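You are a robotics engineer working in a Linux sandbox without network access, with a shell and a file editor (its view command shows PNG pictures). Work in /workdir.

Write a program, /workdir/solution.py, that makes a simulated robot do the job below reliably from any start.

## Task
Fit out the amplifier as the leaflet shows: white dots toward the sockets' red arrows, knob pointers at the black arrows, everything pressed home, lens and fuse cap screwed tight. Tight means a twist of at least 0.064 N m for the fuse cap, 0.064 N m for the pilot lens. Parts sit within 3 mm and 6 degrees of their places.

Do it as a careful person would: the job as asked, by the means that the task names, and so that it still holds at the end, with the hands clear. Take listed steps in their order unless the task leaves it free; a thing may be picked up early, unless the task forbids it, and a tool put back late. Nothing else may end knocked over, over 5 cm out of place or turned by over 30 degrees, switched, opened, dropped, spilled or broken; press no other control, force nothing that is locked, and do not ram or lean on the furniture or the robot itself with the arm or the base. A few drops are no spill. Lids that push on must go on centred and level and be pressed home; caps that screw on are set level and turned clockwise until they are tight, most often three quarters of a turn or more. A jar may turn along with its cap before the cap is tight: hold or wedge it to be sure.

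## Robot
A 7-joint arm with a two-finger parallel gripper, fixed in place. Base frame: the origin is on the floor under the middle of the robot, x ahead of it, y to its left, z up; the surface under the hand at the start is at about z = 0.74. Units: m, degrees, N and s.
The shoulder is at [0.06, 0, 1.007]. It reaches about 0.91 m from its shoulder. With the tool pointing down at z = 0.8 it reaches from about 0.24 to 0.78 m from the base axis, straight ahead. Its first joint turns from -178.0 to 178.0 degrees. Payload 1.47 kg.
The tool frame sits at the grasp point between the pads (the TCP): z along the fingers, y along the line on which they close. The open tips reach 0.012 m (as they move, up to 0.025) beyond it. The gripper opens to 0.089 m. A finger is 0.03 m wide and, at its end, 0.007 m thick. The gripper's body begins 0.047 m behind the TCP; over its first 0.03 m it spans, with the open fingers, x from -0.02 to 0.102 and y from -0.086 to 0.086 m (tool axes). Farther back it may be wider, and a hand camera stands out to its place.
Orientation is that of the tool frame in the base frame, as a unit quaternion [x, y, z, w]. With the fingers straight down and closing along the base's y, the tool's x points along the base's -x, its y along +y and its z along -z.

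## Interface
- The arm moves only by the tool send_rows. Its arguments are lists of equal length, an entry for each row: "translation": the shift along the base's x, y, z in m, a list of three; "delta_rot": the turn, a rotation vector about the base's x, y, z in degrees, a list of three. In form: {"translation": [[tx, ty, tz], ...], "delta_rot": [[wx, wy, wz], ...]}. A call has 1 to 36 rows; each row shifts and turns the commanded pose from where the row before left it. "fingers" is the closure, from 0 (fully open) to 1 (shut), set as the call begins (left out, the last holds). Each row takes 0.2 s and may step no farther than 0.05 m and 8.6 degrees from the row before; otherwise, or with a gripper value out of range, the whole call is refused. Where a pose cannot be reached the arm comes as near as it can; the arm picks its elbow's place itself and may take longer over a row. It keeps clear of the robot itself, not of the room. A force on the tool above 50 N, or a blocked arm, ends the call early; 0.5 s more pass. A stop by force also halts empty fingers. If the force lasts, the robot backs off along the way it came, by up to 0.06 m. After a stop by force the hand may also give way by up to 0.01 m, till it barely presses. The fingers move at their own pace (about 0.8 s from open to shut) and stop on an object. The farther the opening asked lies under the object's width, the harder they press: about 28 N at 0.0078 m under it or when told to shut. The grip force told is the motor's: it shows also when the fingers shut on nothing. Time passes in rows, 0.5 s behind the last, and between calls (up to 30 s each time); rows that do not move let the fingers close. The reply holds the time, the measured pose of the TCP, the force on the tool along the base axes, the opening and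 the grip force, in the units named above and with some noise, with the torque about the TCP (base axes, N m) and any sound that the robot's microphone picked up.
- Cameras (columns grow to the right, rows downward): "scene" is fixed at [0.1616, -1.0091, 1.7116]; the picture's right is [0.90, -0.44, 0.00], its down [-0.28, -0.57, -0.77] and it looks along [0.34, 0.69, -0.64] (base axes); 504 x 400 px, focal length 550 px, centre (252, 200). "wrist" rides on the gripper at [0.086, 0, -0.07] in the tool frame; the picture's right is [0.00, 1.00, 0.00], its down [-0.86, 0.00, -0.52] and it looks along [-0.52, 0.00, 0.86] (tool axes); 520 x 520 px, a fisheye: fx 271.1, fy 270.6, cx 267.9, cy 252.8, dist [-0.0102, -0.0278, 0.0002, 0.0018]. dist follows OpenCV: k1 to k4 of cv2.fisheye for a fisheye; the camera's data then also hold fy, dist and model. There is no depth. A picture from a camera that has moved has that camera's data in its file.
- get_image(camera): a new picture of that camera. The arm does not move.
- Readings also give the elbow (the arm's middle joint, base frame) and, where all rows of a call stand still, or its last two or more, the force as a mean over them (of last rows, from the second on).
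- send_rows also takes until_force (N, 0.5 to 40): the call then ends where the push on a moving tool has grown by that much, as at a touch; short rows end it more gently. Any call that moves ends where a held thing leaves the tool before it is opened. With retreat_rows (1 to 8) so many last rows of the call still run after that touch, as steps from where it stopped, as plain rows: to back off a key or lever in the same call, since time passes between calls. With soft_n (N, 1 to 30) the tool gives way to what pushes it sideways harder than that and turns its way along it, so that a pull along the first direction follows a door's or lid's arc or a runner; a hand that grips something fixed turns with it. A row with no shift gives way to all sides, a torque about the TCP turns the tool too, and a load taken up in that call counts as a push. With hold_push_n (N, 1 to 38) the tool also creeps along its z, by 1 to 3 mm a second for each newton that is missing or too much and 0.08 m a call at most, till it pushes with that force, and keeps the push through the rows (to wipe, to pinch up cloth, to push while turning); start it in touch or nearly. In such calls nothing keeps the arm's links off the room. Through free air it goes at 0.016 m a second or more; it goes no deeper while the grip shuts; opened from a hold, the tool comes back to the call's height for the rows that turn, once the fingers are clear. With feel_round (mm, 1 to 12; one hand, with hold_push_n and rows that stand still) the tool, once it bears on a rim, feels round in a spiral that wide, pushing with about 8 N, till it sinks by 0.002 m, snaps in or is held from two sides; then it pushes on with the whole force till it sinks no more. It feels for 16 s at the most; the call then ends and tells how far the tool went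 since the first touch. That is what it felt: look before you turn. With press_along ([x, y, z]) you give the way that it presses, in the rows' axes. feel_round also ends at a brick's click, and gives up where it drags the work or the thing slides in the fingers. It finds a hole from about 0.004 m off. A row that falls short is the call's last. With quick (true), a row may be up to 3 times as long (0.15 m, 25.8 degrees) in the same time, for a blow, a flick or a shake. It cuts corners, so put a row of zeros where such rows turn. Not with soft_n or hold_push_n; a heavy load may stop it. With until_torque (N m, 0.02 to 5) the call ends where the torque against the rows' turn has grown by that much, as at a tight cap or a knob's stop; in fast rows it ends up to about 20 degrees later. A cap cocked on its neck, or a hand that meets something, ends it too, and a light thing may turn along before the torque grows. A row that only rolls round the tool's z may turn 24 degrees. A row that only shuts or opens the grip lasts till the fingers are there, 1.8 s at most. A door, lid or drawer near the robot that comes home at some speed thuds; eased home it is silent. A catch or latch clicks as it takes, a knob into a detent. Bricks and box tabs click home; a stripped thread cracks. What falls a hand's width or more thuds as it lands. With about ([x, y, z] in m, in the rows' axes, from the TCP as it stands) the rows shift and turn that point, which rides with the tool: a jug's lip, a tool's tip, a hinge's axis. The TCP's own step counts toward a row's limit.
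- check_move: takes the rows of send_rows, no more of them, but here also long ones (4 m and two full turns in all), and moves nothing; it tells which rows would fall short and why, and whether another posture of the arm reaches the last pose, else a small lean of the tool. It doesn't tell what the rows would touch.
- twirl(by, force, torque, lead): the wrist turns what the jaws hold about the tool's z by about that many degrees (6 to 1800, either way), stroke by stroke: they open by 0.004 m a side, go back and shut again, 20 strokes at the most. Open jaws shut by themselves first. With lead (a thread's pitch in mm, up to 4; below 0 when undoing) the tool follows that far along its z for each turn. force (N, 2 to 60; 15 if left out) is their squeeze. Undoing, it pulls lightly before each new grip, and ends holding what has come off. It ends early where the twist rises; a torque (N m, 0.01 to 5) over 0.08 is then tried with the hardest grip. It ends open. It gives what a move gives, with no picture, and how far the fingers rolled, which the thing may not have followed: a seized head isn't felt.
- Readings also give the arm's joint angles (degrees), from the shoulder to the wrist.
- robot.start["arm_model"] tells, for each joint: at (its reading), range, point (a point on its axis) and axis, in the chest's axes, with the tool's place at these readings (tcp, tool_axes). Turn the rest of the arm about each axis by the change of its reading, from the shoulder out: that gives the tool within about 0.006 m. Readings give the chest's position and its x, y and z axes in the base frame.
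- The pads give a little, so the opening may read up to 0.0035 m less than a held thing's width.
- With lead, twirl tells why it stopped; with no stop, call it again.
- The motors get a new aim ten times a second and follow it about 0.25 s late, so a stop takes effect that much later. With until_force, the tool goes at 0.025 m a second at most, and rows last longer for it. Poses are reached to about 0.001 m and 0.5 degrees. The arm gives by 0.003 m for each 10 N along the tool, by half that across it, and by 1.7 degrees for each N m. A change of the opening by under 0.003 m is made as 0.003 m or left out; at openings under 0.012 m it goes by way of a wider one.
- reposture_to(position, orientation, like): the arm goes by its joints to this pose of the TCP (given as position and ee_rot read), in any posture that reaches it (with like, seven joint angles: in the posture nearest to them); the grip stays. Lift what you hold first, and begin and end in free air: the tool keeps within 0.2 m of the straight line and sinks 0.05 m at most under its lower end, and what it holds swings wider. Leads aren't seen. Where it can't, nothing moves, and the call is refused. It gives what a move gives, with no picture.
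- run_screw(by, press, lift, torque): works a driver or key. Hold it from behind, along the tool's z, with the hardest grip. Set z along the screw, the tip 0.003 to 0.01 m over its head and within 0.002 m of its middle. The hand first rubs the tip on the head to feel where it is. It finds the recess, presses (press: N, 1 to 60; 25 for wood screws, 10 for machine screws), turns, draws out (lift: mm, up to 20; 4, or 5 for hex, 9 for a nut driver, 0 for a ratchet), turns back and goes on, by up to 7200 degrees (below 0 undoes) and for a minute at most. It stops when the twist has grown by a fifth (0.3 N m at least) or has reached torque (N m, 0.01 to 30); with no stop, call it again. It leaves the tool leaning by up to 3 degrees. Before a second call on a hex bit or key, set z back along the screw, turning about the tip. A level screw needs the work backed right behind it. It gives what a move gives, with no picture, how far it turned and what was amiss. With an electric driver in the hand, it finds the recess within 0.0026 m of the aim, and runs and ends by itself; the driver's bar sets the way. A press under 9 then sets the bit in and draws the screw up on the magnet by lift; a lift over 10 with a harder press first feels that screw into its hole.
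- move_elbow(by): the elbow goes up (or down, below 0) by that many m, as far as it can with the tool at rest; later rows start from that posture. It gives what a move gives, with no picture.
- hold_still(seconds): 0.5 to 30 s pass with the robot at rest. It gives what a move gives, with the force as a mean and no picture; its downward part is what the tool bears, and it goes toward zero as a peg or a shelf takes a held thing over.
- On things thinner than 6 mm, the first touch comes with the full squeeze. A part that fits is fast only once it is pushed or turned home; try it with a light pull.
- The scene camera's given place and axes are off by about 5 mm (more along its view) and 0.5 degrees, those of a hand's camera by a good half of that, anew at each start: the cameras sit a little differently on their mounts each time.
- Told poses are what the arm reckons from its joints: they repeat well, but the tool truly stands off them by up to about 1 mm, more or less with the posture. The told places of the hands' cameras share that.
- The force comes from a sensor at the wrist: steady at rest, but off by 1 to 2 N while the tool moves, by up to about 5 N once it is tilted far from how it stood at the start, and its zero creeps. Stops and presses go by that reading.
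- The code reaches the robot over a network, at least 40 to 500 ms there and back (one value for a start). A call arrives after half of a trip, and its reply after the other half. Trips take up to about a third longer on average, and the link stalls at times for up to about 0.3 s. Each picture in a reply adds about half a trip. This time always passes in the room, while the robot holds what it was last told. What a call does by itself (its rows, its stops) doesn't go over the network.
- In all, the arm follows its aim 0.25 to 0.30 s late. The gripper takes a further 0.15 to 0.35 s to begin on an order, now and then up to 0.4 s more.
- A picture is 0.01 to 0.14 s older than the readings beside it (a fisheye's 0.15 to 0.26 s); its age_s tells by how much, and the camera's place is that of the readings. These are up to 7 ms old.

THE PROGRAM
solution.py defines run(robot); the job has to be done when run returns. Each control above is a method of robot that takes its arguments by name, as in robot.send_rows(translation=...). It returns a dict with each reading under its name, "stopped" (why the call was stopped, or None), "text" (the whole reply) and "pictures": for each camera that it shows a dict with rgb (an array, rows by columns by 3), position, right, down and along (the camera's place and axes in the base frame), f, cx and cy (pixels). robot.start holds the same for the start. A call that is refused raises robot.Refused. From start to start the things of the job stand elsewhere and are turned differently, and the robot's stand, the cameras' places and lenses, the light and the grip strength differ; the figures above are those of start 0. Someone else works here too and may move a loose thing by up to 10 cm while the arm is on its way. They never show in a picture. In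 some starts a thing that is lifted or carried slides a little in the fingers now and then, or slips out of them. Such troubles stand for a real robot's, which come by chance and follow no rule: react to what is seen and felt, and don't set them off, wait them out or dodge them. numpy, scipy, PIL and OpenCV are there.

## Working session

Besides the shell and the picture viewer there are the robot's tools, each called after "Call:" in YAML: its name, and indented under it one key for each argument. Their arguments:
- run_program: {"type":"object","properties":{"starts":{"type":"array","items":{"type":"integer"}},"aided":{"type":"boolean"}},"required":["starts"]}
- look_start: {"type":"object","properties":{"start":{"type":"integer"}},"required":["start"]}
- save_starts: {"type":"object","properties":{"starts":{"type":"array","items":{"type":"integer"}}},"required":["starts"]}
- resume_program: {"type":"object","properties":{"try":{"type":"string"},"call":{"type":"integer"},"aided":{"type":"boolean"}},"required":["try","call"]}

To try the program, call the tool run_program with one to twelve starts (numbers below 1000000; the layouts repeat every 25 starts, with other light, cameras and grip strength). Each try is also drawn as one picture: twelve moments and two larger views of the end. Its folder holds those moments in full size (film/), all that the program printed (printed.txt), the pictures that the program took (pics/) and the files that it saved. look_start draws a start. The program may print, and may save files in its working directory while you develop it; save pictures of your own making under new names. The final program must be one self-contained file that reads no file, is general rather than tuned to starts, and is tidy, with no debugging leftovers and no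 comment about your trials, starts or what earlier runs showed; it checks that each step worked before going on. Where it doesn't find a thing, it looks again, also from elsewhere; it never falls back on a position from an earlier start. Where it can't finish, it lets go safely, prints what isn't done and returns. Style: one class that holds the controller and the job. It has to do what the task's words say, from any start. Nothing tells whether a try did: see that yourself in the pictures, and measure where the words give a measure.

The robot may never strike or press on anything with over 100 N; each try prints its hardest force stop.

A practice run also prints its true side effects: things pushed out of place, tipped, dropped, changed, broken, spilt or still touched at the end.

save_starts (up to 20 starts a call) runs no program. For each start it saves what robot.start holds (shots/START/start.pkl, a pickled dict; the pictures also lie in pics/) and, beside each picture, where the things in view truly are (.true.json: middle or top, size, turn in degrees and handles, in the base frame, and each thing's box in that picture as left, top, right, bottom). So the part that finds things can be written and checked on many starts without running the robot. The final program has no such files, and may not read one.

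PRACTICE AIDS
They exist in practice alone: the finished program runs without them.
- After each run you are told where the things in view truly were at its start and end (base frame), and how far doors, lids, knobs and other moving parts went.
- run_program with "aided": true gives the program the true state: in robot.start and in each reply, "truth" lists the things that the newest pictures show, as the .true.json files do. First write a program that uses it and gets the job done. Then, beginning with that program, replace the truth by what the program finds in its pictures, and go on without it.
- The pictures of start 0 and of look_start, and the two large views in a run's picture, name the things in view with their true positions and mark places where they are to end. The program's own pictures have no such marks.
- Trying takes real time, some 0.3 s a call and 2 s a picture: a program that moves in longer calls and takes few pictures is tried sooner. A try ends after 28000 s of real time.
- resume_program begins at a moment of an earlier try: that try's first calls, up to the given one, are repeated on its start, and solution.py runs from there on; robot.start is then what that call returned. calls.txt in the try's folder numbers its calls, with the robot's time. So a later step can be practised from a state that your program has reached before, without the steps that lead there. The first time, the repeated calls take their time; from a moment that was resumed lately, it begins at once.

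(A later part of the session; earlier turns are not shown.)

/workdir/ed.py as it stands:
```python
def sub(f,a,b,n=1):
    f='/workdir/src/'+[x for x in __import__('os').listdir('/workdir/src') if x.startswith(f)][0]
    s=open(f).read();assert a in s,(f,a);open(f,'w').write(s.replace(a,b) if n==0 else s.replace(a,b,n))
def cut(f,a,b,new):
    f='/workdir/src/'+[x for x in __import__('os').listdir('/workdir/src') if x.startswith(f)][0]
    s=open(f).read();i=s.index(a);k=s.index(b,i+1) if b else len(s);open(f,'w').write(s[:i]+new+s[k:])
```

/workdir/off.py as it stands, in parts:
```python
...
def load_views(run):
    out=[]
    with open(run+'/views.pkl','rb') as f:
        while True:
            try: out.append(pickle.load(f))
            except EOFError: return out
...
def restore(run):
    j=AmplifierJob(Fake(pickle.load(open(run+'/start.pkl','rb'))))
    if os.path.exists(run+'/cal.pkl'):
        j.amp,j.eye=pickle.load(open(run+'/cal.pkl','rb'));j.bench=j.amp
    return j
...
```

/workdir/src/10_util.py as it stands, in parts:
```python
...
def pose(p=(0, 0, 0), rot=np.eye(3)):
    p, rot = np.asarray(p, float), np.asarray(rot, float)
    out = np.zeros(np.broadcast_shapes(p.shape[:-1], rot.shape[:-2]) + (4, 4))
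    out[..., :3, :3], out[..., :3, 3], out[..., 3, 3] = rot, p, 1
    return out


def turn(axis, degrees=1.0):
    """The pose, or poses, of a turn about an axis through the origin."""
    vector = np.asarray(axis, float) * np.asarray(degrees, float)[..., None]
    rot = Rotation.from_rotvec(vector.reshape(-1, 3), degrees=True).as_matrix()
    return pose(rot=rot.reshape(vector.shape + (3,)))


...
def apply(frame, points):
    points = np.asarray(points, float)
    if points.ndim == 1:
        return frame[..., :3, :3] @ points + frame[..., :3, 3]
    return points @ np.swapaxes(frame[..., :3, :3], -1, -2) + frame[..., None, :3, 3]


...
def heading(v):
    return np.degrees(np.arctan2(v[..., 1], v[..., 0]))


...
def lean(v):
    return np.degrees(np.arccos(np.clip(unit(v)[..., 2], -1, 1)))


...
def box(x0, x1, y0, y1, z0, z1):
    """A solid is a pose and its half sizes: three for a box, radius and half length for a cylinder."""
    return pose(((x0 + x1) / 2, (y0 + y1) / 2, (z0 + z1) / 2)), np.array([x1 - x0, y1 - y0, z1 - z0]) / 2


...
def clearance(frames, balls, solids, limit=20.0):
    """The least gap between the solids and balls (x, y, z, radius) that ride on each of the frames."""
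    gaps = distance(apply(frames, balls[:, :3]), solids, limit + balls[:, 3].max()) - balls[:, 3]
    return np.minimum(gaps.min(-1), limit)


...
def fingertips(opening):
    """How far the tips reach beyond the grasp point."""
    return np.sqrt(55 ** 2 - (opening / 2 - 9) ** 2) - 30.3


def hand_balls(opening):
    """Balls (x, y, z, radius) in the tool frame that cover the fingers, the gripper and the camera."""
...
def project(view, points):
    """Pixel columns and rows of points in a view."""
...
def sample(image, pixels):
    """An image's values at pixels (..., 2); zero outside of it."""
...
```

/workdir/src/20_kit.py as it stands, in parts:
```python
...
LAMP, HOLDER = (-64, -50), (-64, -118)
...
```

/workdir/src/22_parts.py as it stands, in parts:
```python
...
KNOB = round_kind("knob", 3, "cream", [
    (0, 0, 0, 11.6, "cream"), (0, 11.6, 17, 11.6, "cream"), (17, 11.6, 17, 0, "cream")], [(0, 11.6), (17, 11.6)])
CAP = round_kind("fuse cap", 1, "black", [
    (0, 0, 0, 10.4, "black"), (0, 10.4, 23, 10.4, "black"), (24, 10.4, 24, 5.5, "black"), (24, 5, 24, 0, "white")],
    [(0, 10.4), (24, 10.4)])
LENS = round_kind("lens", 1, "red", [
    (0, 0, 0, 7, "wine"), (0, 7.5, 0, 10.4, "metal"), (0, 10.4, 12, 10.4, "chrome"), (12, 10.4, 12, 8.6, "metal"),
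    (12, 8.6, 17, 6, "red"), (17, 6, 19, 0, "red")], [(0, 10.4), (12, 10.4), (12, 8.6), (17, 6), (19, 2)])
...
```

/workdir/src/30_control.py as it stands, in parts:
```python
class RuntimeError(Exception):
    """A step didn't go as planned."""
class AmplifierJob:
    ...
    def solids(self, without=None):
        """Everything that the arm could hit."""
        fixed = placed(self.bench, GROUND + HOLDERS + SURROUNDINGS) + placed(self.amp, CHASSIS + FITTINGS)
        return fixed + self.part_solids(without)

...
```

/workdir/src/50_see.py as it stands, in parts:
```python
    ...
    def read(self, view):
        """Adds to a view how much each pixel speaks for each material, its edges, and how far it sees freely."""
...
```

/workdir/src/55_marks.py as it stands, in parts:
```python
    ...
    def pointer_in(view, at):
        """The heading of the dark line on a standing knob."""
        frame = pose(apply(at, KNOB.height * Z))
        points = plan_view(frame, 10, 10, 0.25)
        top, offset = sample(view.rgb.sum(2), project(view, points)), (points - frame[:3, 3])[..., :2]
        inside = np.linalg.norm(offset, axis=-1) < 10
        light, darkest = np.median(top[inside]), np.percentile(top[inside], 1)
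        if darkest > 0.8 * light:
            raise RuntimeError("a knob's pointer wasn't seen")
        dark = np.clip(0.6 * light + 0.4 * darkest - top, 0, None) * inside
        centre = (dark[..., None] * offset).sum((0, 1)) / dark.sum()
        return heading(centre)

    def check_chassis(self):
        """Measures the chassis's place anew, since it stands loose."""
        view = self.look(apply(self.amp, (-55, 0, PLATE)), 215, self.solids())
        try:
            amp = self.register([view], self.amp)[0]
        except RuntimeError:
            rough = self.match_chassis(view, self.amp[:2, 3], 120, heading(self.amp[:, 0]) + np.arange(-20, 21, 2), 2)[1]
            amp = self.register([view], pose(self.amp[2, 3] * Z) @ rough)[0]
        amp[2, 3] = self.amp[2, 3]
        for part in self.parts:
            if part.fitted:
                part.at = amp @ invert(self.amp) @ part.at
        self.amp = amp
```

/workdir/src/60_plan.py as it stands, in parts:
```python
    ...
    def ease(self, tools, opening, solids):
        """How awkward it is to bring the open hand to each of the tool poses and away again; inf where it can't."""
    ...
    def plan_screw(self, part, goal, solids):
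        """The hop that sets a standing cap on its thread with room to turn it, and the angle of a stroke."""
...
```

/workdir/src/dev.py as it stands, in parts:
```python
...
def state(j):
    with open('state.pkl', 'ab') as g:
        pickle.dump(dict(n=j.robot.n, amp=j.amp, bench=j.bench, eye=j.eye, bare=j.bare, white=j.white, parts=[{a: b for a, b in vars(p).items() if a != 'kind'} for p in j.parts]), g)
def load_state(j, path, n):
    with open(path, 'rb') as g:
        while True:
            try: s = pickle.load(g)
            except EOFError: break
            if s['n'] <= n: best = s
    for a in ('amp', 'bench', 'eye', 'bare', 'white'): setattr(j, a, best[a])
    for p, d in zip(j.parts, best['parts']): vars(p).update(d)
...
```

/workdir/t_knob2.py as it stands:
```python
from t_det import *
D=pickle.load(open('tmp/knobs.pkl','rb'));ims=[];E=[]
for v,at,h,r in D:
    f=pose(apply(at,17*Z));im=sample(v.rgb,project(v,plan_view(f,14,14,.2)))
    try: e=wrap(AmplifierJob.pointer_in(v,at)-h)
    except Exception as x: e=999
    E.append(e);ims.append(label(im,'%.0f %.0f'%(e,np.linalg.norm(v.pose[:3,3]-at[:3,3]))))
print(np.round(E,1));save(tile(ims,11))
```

View /workdir/tmp/a.png

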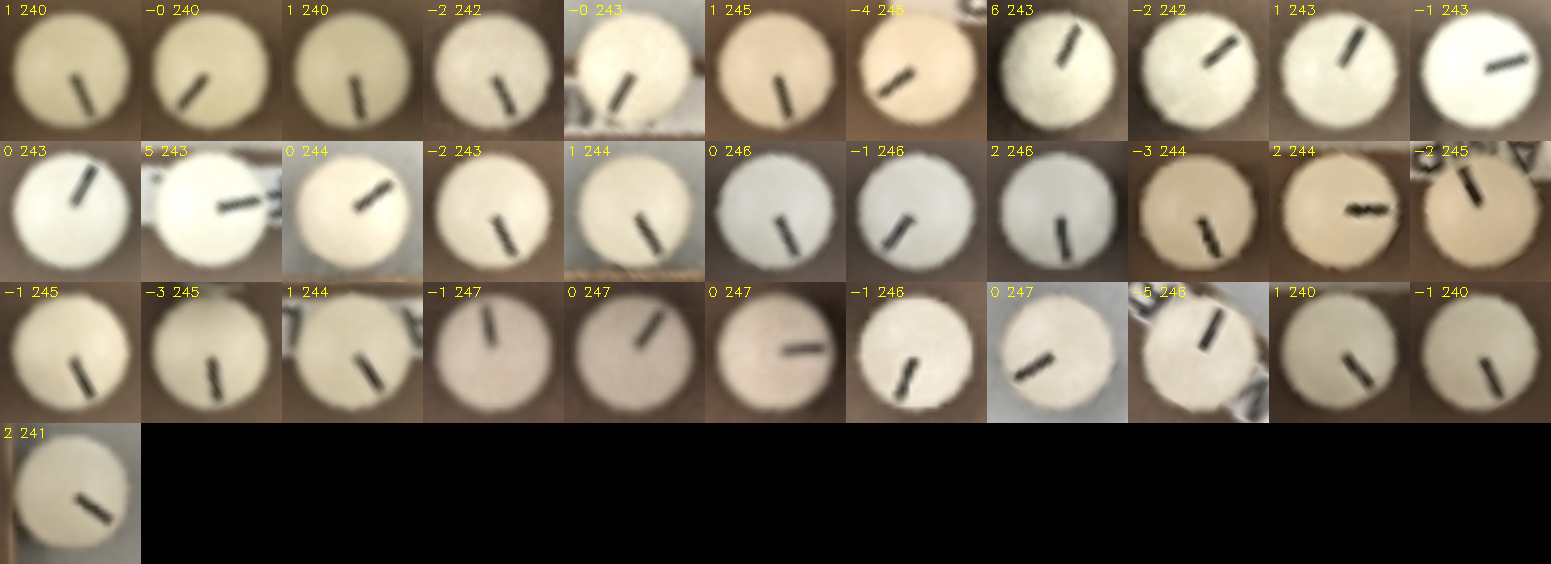

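```bash
cd /workdir && cat > /tmp/e.py <<'EOF'
from ed import *
cut('55','''        frame = pose(apply(at, KNOB.height * Z))''','''    def check_chassis''','''        top, grey = apply(at, KNOB.height * Z), view.rgb.sum(2)
        along_line, across = np.arange(3, 8.6, 0.25), np.arange(-2.4, 2.41, 0.1)
        strip = along_line[:, None, None] * X + across[:, None] * Y
        frames = pose(top) @ turn(Z, np.arange(0, 360, 5))
        shades = sample(grey, project(view, apply(frames, strip.reshape(-1, 3)))).reshape(len(frames), *strip.shape[:2])
        light = np.median(shades)
        best = shades[..., np.abs(across) < 1].mean((1, 2)).argmin()
        if shades[best].min(1).mean() > 0.8 * light:
            raise RuntimeError("a knob's pointer wasn't seen")
        frame = frames[best]
        for _ in range(3):
            shade = sample(grey, project(view, apply(frame, strip)))
            dark = np.maximum(0.8 * np.percentile(shade, 75, axis=1) + 0.2 * shade.min(1) - shade.T, 0)
            slope, offset = np.polyfit(along_line, across @ dark / (dark.sum(0) + 1e-6), 1)
            frame = frame @ pose(offset * Y) @ turn(Z, np.degrees(np.arctan(slope)))
        return heading(frame[:3, 0])

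''')
EOF
python3 /tmp/e.py; python3 t_knob2.py
cat > t_scr.py <<'EOF'
from off import *
exec(open('src/dev.py').read().split('def show')[0].split('TRUE =')[1].split('\n',1)[1])
r='runs/016_start7';j=restore(r);load_state(j,r+'/state.pkl',230)
j.reading=load_views(r)[36][2]
for k,place,foot in ((LENS,LAMP,808),(CAP,HOLDER,818)):
    p=[q for q in j.parts if q.kind is k][0];S=j.solids(p);goal=j.amp@pose((*place,foot))
    take,put=(j.ease(P[:,None]@k.holds,k.opening,S) for P in (p.at@k.rolls,goal@k.rolls))
    for h in range(len(k.holds)):
        if np.isfinite(put[:,h]).any(): print(k.name,h,'lean %.0f'%lean(-k.holds[h,:3,2]),k.holds[h,:3,3].round(),'f%.1f take %.1f'%(k.forfeits[h],take[:,h].min()),''.join('.' if not np.isfinite(x) else str(min(9,int(x))) for x in put[:,h]))
    print(vars(j.plan_screw(p,goal,S)).get('cost'))
EOF
python3 t_scr.py
```

```text
[-1.1 -0.1  0.5  0.5 -0.8  0.6  1.6  0.6 -0.3  0.9 -1.2  0.5  1.1  2.4  1.1  2.3  0.3  2.5  1.2 -2.  -0.5  1.6  2.3  0.7 -3.7  0.2 -0.2 -1.1  1.  -1.7 -0.  -0.  -2.3  0.7]
lens 96 lean 15 [ 4.  0. 26.] f0.5 take inf ..........12222.........
lens 98 lean 15 [11.  0. 25.] f1.4 take inf .........222222.........
lens 99 lean 15 [ 4.  0. 26.] f0.5 take inf ..........23.11.........
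lens 101 lean 15 [11.  0. 25.] f1.4 take inf .........333.22.........
inf
fuse cap 4 lean 15 [ 4.  0. 28.] f0.0 take 2.4 ..........11111.........
fuse cap 5 lean 15 [ 3.  0. 22.] f0.1 take inf ..........11111.........
fuse cap 6 lean 15 [11.  0. 27.] f0.4 take 2.1 ..........111110........
fuse cap 7 lean 15 [15.  0. 28.] f1.6 take 1.7 ..........111110........
fuse cap 8 lean 15 [ 4.  0. 28.] f0.0 take 1.9 ..........1.100.........
fuse cap 9 lean 15 [ 3.  0. 22.] f0.1 take inf ..........2.100.........
fuse cap 10 lean 15 [11.  0. 27.] f0.4 take 1.5 ..........1.1000........
fuse cap 11 lean 15 [15.  0. 28.] f1.6 take 1.1 ..........1.1000........
fuse cap 12 lean 30 [ 8.  0. 26.] f0.0 take 2.7 .........32.22111.......
fuse cap 13 lean 30 [ 5.  0. 21.] f0.1 take inf ..........2.22111.......
fuse cap 14 lean 30 [15.  0. 24.] f0.5 take 2.4 .........12.221111......
fuse cap 15 lean 30 [ 8.  0. 26.] f0.0 take 3.0 .........22.22100.......
fuse cap 16 lean 30 [ 5.  0. 21.] f0.1 take inf ..........2.22100.......
fuse cap 17 lean 30 [15.  0. 24.] f0.5 take 2.7 .........12.221000......
fuse cap 18 lean 45 [12.  0. 24.] f0.0 take inf .........111111111......
fuse cap 19 lean 45 [ 8.  0. 20.] f0.1 take inf .........111111112......
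fuse cap 20 lean 45 [17.  0. 20.] f0.8 take inf .........1111111112.....
fuse cap 21 lean 45 [12.  0. 24.] f0.0 take inf .........12..21111......
fuse cap 22 lean 45 [ 8.  0. 20.] f0.1 take inf .........1...21111......
fuse cap 23 lean 45 [17.  0. 20.] f0.8 take inf .........1...211112.....
fuse cap 24 lean 60 [14.  0. 20.] f0.0 take inf .........1111112222.....
fuse cap 25 lean 60 [ 9.  0. 17.] f0.1 take inf .........1111112222.....
fuse cap 26 lean 60 [19.  0. 15.] f0.6 take inf .........11.11222224....
fuse cap 27 lean 60 [14.  0. 20.] f0.0 take inf .........22.2221112.....
fuse cap 28 lean 60 [ 9.  0. 17.] f0.1 take inf .........22.2221112.....
fuse cap 29 lean 60 [19.  0. 15.] f0.6 take inf .........22.22211113....
fuse cap 30 lean 75 [16.  0. 16.] f0.0 take inf .........2...3223223....
fuse cap 31 lean 75 [10.  0. 15.] f0.1 take inf .........2...322322.....
fuse cap 32 lean 75 [19.  0. 10.] f0.4 take inf ........44....433333....
fuse cap 34 lean 75 [16.  0. 16.] f0.0 take inf .........33.4332........
fuse cap 35 lean 75 [10.  0. 15.] f0.1 take inf .........44.4443........
fuse cap 80 lean 0 [-0.  0. 34.] f1.1 take 0.1 .1..........02..........
fuse cap 82 lean 0 [-0.  0. 34.] f1.1 take 0.1 02...........1..........
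fuse cap 84 lean 15 [ 4.  0. 33.] f1.1 take 0.3 ..........11111.........
fuse cap 85 lean 15 [ 3.  0. 27.] f0.0 take 3.0 ..........11111.........
fuse cap 86 lean 15 [11.  0. 32.] f1.7 take 0.3 ..........111110........
fuse cap 87 lean 15 [ 4.  0. 33.] f1.1 take 0.5 ..........1.100.........
fuse cap 88 lean 15 [ 3.  0. 27.] f0.0 take 2.4 ..........2.100.........
fuse cap 89 lean 15 [11.  0. 32.] f1.7 take 0.5 ..........1.1000........
fuse cap 90 lean 30 [ 8.  0. 31.] f0.9 take 0.9 .........22.22111.......
fuse cap 91 lean 30 [ 5.  0. 26.] f0.0 take inf ..........2.22111.......
fuse cap 92 lean 30 [15.  0. 29.] f1.5 take 1.6 .........12.221111......
fuse cap 93 lean 30 [ 8.  0. 31.] f0.9 take 1.0 .........22.22100.......
fuse cap 94 lean 30 [ 5.  0. 26.] f0.0 take inf ..........2.22100.......
fuse cap 95 lean 30 [15.  0. 29.] f1.5 take 1.5 .........12.221001......
fuse cap 96 lean 45 [12.  0. 29.] f0.6 take 2.2 .........111111111......
fuse cap 97 lean 45 [ 8.  0. 25.] f0.0 take inf .........111111112......
fuse cap 98 lean 45 [17.  0. 25.] f1.3 take 1.6 .........1111111112.....
fuse cap 99 lean 45 [12.  0. 29.] f0.6 take 2.4 .........12..21111......
fuse cap 100 lean 45 [ 8.  0. 25.] f0.0 take inf .........12..21111......
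fuse cap 101 lean 45 [17.  0. 25.] f1.3 take inf .........12..211112.....
fuse cap 102 lean 60 [14.  0. 25.] f0.1 take inf .........11.1112222.....
fuse cap 103 lean 60 [ 9.  0. 22.] f0.1 take inf .........111111222......
fuse cap 104 lean 60 [19.  0. 20.] f0.7 take inf .........11.1112222.....
fuse cap 105 lean 60 [14.  0. 25.] f0.1 take inf .........22.2221112.....
fuse cap 106 lean 60 [ 9.  0. 22.] f0.1 take inf .........22.222111......
fuse cap 107 lean 60 [19.  0. 20.] f0.7 take inf .........22.2221111.....
fuse cap 108 lean 75 [16.  0. 21.] f0.1 take inf .........2...322322.....
fuse cap 109 lean 75 [10.  0. 20.] f0.1 take inf .........2...322322.....
fuse cap 110 lean 75 [19.  0. 15.] f0.4 take inf ........32...3223223....
fuse cap 111 lean 75 [22.  0. 12.] f1.7 take inf ........33...3433223....
fuse cap 112 lean 75 [16.  0. 21.] f0.1 take inf .........23.32223.......
fuse cap 113 lean 75 [10.  0. 20.] f0.1 take inf .........23.3222........
fuse cap 114 lean 75 [19.  0. 15.] f0.4 take inf .........44.4443........
7.211534754334627
```

```bash
cd /workdir && cat > /tmp/t.py <<'EOF'
import sys; sys.path.insert(0,'/workdir')
from off import *
for k in (LENS,KNOB):
  for h in range(len(k.holds)):
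    H=k.holds[h];tip=fingertips(k.widths[h]);C=apply(H,np.array([(x,0,tip) for x in (-15,15)]))
    if lean(-H[:3,2])<70 and H[0,0]<0: print(k.name,h,'lean %.0f'%lean(-H[:3,2]),'f%.1f'%k.forfeits[h],'corner',C[C[:,2].argmin()][[0,2]], 'gap %.1f'%clearance(H[None],hand_balls(k.opening),[box(-99,99,-99,99,-9,0)])[0])
EOF
python3 /tmp/t.py
```

```text
lens 0 lean 0 f0.0 corner [-15.  -2.] gap -2.3
lens 1 lean 0 f0.1 corner [-15.  -8.] gap -7.7
lens 4 lean 15 f0.0 corner [12.4 -5.6] gap -5.2
lens 5 lean 15 f0.1 corner [ 10.9 -11.4] gap -7.1
lens 6 lean 15 f0.4 corner [19.4 -6.5] gap -6.0
lens 7 lean 15 f0.7 corner [22.9 -5.3] gap -4.9
lens 12 lean 30 f0.0 corner [ 9.  -8.4] gap -7.6
lens 13 lean 30 f0.1 corner [  6.  -13.6] gap -7.2
lens 14 lean 30 f0.4 corner [ 15.6 -11.1] gap -6.2
lens 15 lean 30 f0.9 corner [ 19.2 -10.8] gap -6.0
lens 20 lean 45 f0.0 corner [  4.9 -10.3] gap -6.7
lens 21 lean 45 f0.1 corner [  0.7 -14.5] gap -7.9
lens 22 lean 45 f0.4 corner [ 10.6 -14.5] gap -7.9
lens 23 lean 45 f1.1 corner [ 14.1 -15.2] gap -7.4
lens 28 lean 60 f0.1 corner [  0.6 -11. ] gap -6.8
lens 29 lean 60 f0.1 corner [ -4.6 -14. ] gap -6.3
lens 30 lean 60 f0.4 corner [  4.9 -16.6] gap -7.2
lens 31 lean 60 f0.8 corner [  8.2 -18.2] gap -7.0
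lens 92 lean 0 f0.6 corner [-15.    1.8] gap 1.5
lens 93 lean 0 f0.1 corner [-15.   -4.2] gap -4.5
lens 96 lean 15 f0.5 corner [12.4 -1.8] gap -1.4
lens 97 lean 15 f0.1 corner [10.9 -7.6] gap -7.2
lens 98 lean 15 f1.4 corner [19.4 -2.7] gap -2.2
lens 102 lean 30 f0.2 corner [ 9.  -4.6] gap -3.8
lens 103 lean 30 f0.1 corner [ 6.  -9.8] gap -7.0
lens 104 lean 30 f1.2 corner [15.6 -7.3] gap -6.4
lens 108 lean 45 f0.0 corner [ 4.9 -6.5] gap -5.5
lens 109 lean 45 f0.1 corner [  0.7 -10.7] gap -6.2
lens 110 lean 45 f0.6 corner [ 10.6 -10.7] gap -6.2
lens 111 lean 45 f2.2 corner [ 14.1 -11.4] gap -5.5
lens 116 lean 60 f0.0 corner [ 0.6 -7.2] gap -6.5
lens 117 lean 60 f0.1 corner [ -4.6 -10.2] gap -6.5
lens 118 lean 60 f0.4 corner [  4.9 -12.8] gap -7.5
lens 119 lean 60 f1.6 corner [  8.2 -14.4] gap -6.7
knob 0 lean 0 f0.1 corner [-15.    2.5] gap 2.3
knob 1 lean 0 f0.0 corner [-15.   -3.5] gap -3.7
knob 4 lean 15 f0.0 corner [12.4 -1.1] gap -0.6
knob 5 lean 15 f0.0 corner [10.9 -6.9] gap -6.4
knob 6 lean 15 f0.7 corner [19.4 -2. ] gap -1.5
knob 7 lean 15 f1.7 corner [22.9 -0.8] gap -0.3
knob 12 lean 30 f0.0 corner [ 9.  -3.9] gap -3.0
knob 13 lean 30 f0.0 corner [ 6.  -9.1] gap -7.8
knob 14 lean 30 f0.5 corner [15.6 -6.6] gap -5.7
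knob 15 lean 30 f1.9 corner [19.2 -6.3] gap -5.4
knob 20 lean 45 f0.0 corner [ 4.9 -5.8] gap -4.8
knob 21 lean 45 f0.0 corner [  0.7 -10. ] gap -7.0
knob 22 lean 45 f0.4 corner [ 10.6 -10. ] gap -7.0
knob 23 lean 45 f2.0 corner [ 14.1 -10.7] gap -6.3
knob 28 lean 60 f0.0 corner [ 0.6 -6.5] gap -5.7
knob 29 lean 60 f0.1 corner [-4.6 -9.5] gap -7.3
knob 30 lean 60 f0.4 corner [  4.9 -12.1] gap -7.8
knob 31 lean 60 f1.9 corner [  8.2 -13.7] gap -6.6
knob 92 lean 0 f1.0 corner [-15.   5.] gap 4.8
knob 93 lean 0 f0.0 corner [-15.  -1.] gap -1.2
knob 96 lean 15 f0.9 corner [12.4  1.4] gap 1.9
knob 97 lean 15 f0.0 corner [10.9 -4.4] gap -3.9
knob 98 lean 15 f1.6 corner [19.4  0.5] gap 1.0
knob 102 lean 30 f0.7 corner [ 9.  -1.4] gap -0.5
knob 103 lean 30 f0.0 corner [ 6.  -6.6] gap -5.7
knob 104 lean 30 f1.5 corner [15.6 -4.1] gap -3.2
knob 108 lean 45 f0.3 corner [ 4.9 -3.3] gap -2.3
knob 109 lean 45 f0.0 corner [ 0.7 -7.5] gap -6.5
knob 110 lean 45 f1.1 corner [10.6 -7.5] gap -6.5
knob 114 lean 60 f0.1 corner [ 0.6 -4. ] gap -3.2
knob 115 lean 60 f0.1 corner [-4.6 -7. ] gap -6.2
knob 116 lean 60 f0.4 corner [ 4.9 -9.6] gap -7.2
knob 117 lean 60 f2.0 corner [  8.2 -11.2] gap -6.9
```

```bash
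cd /workdir && cat t_plan.py; grep -n "#62 \|#63 " runs/015_start9/log.txt | cut -c1-420; python3 - <<'EOF'
import pickle
s=pickle.load(open('/workdir/runs/016_start7/start.pkl','rb'));print([k for k in s])
EOF
grep -h -o "heard: [a-z ,]*" runs/*/log.txt | sort | uniq -c
```

```text
from t_sur import *
def part_of(j,k): return [p for p in j.parts if p.kind is k and not p.fitted and p.at is not None]
for s in sys.argv[1].split(','):
    j=restore(f'runs/012_start{s}');j.bare=pickle.load(open(f'tmp/bare{s}.pkl','rb'));t0=time.time();o=[]
    for p,at in zip(j.parts,pickle.load(open(f'tmp/sur{s}.pkl','rb'))): p.at=at
    for k,pl in zip([RECTIFIER,CAPACITOR,PREAMP,PREAMP,POWER,POWER,SHIELD,SHIELD,GUARD,LENS],SOCKETS+SOCKETS[2:4]+[(-8,-73),LAMP]):
        p=part_of(j,k)[0];t=k.name[:3]
        for n in range(4):
            if lean(p.at[:3,2])<8 and k is not GUARD: break
            so=j.solids(p)
            hop=j.plan_hop(p,*(j.stands(p,so) if k.round else (j.amp@pose((-8,-73,804))@turn(Z,90)@k.rolls,0)),so)
            if not np.isfinite(hop.cost): t+=' NONE';break
            h=k.holds[hop.hold];t+=' %.1f/%d%s'%(hop.cost,lean(-(hop.start@h)[:3,2]),'>%d'%lean(-(hop.end@h)[:3,2]));p.at=hop.end
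            if hop.final and k is GUARD: break
        p.at=j.amp@pose((*pl,805))@turn(Z,90);p.fitted=True;o.append(t)
    print(s,'%.0fs'%(time.time()-t0),' | '.join(o),flush=True)
60:   #62 t149 send_ K[ 42.6 228.5 816.3] F[1.2 0.3 4.5] w37.6/25 {'hold_push_n': 8, 'feel_round': 3, 'press_along': [0, 0, -1]} ['the tool went since the first touch: [-0.0001, -0.0008, -0.0006]']
61:   #63 t166 send_ K[ 47.5 231.6 815.7] F[-1.9 -0.3  8. ] w38.0/25 {'hold_push_n': 8, 'feel_round': 5, 'press_along': [0, 0, -1]} ['the tool went since the first touch: [0.0048, 0.0035, -0.0005]']
['stopped', 'text', 'clock', 'position', 'ee_rot', 'force', 'moment', 'grip_width', 'finger_force', 'joint angles', 'elbow', 'chest position', 'chest axes', 'truth', 'pictures', 'arm_model']
      1 heard: pop
     10 heard: snap
```

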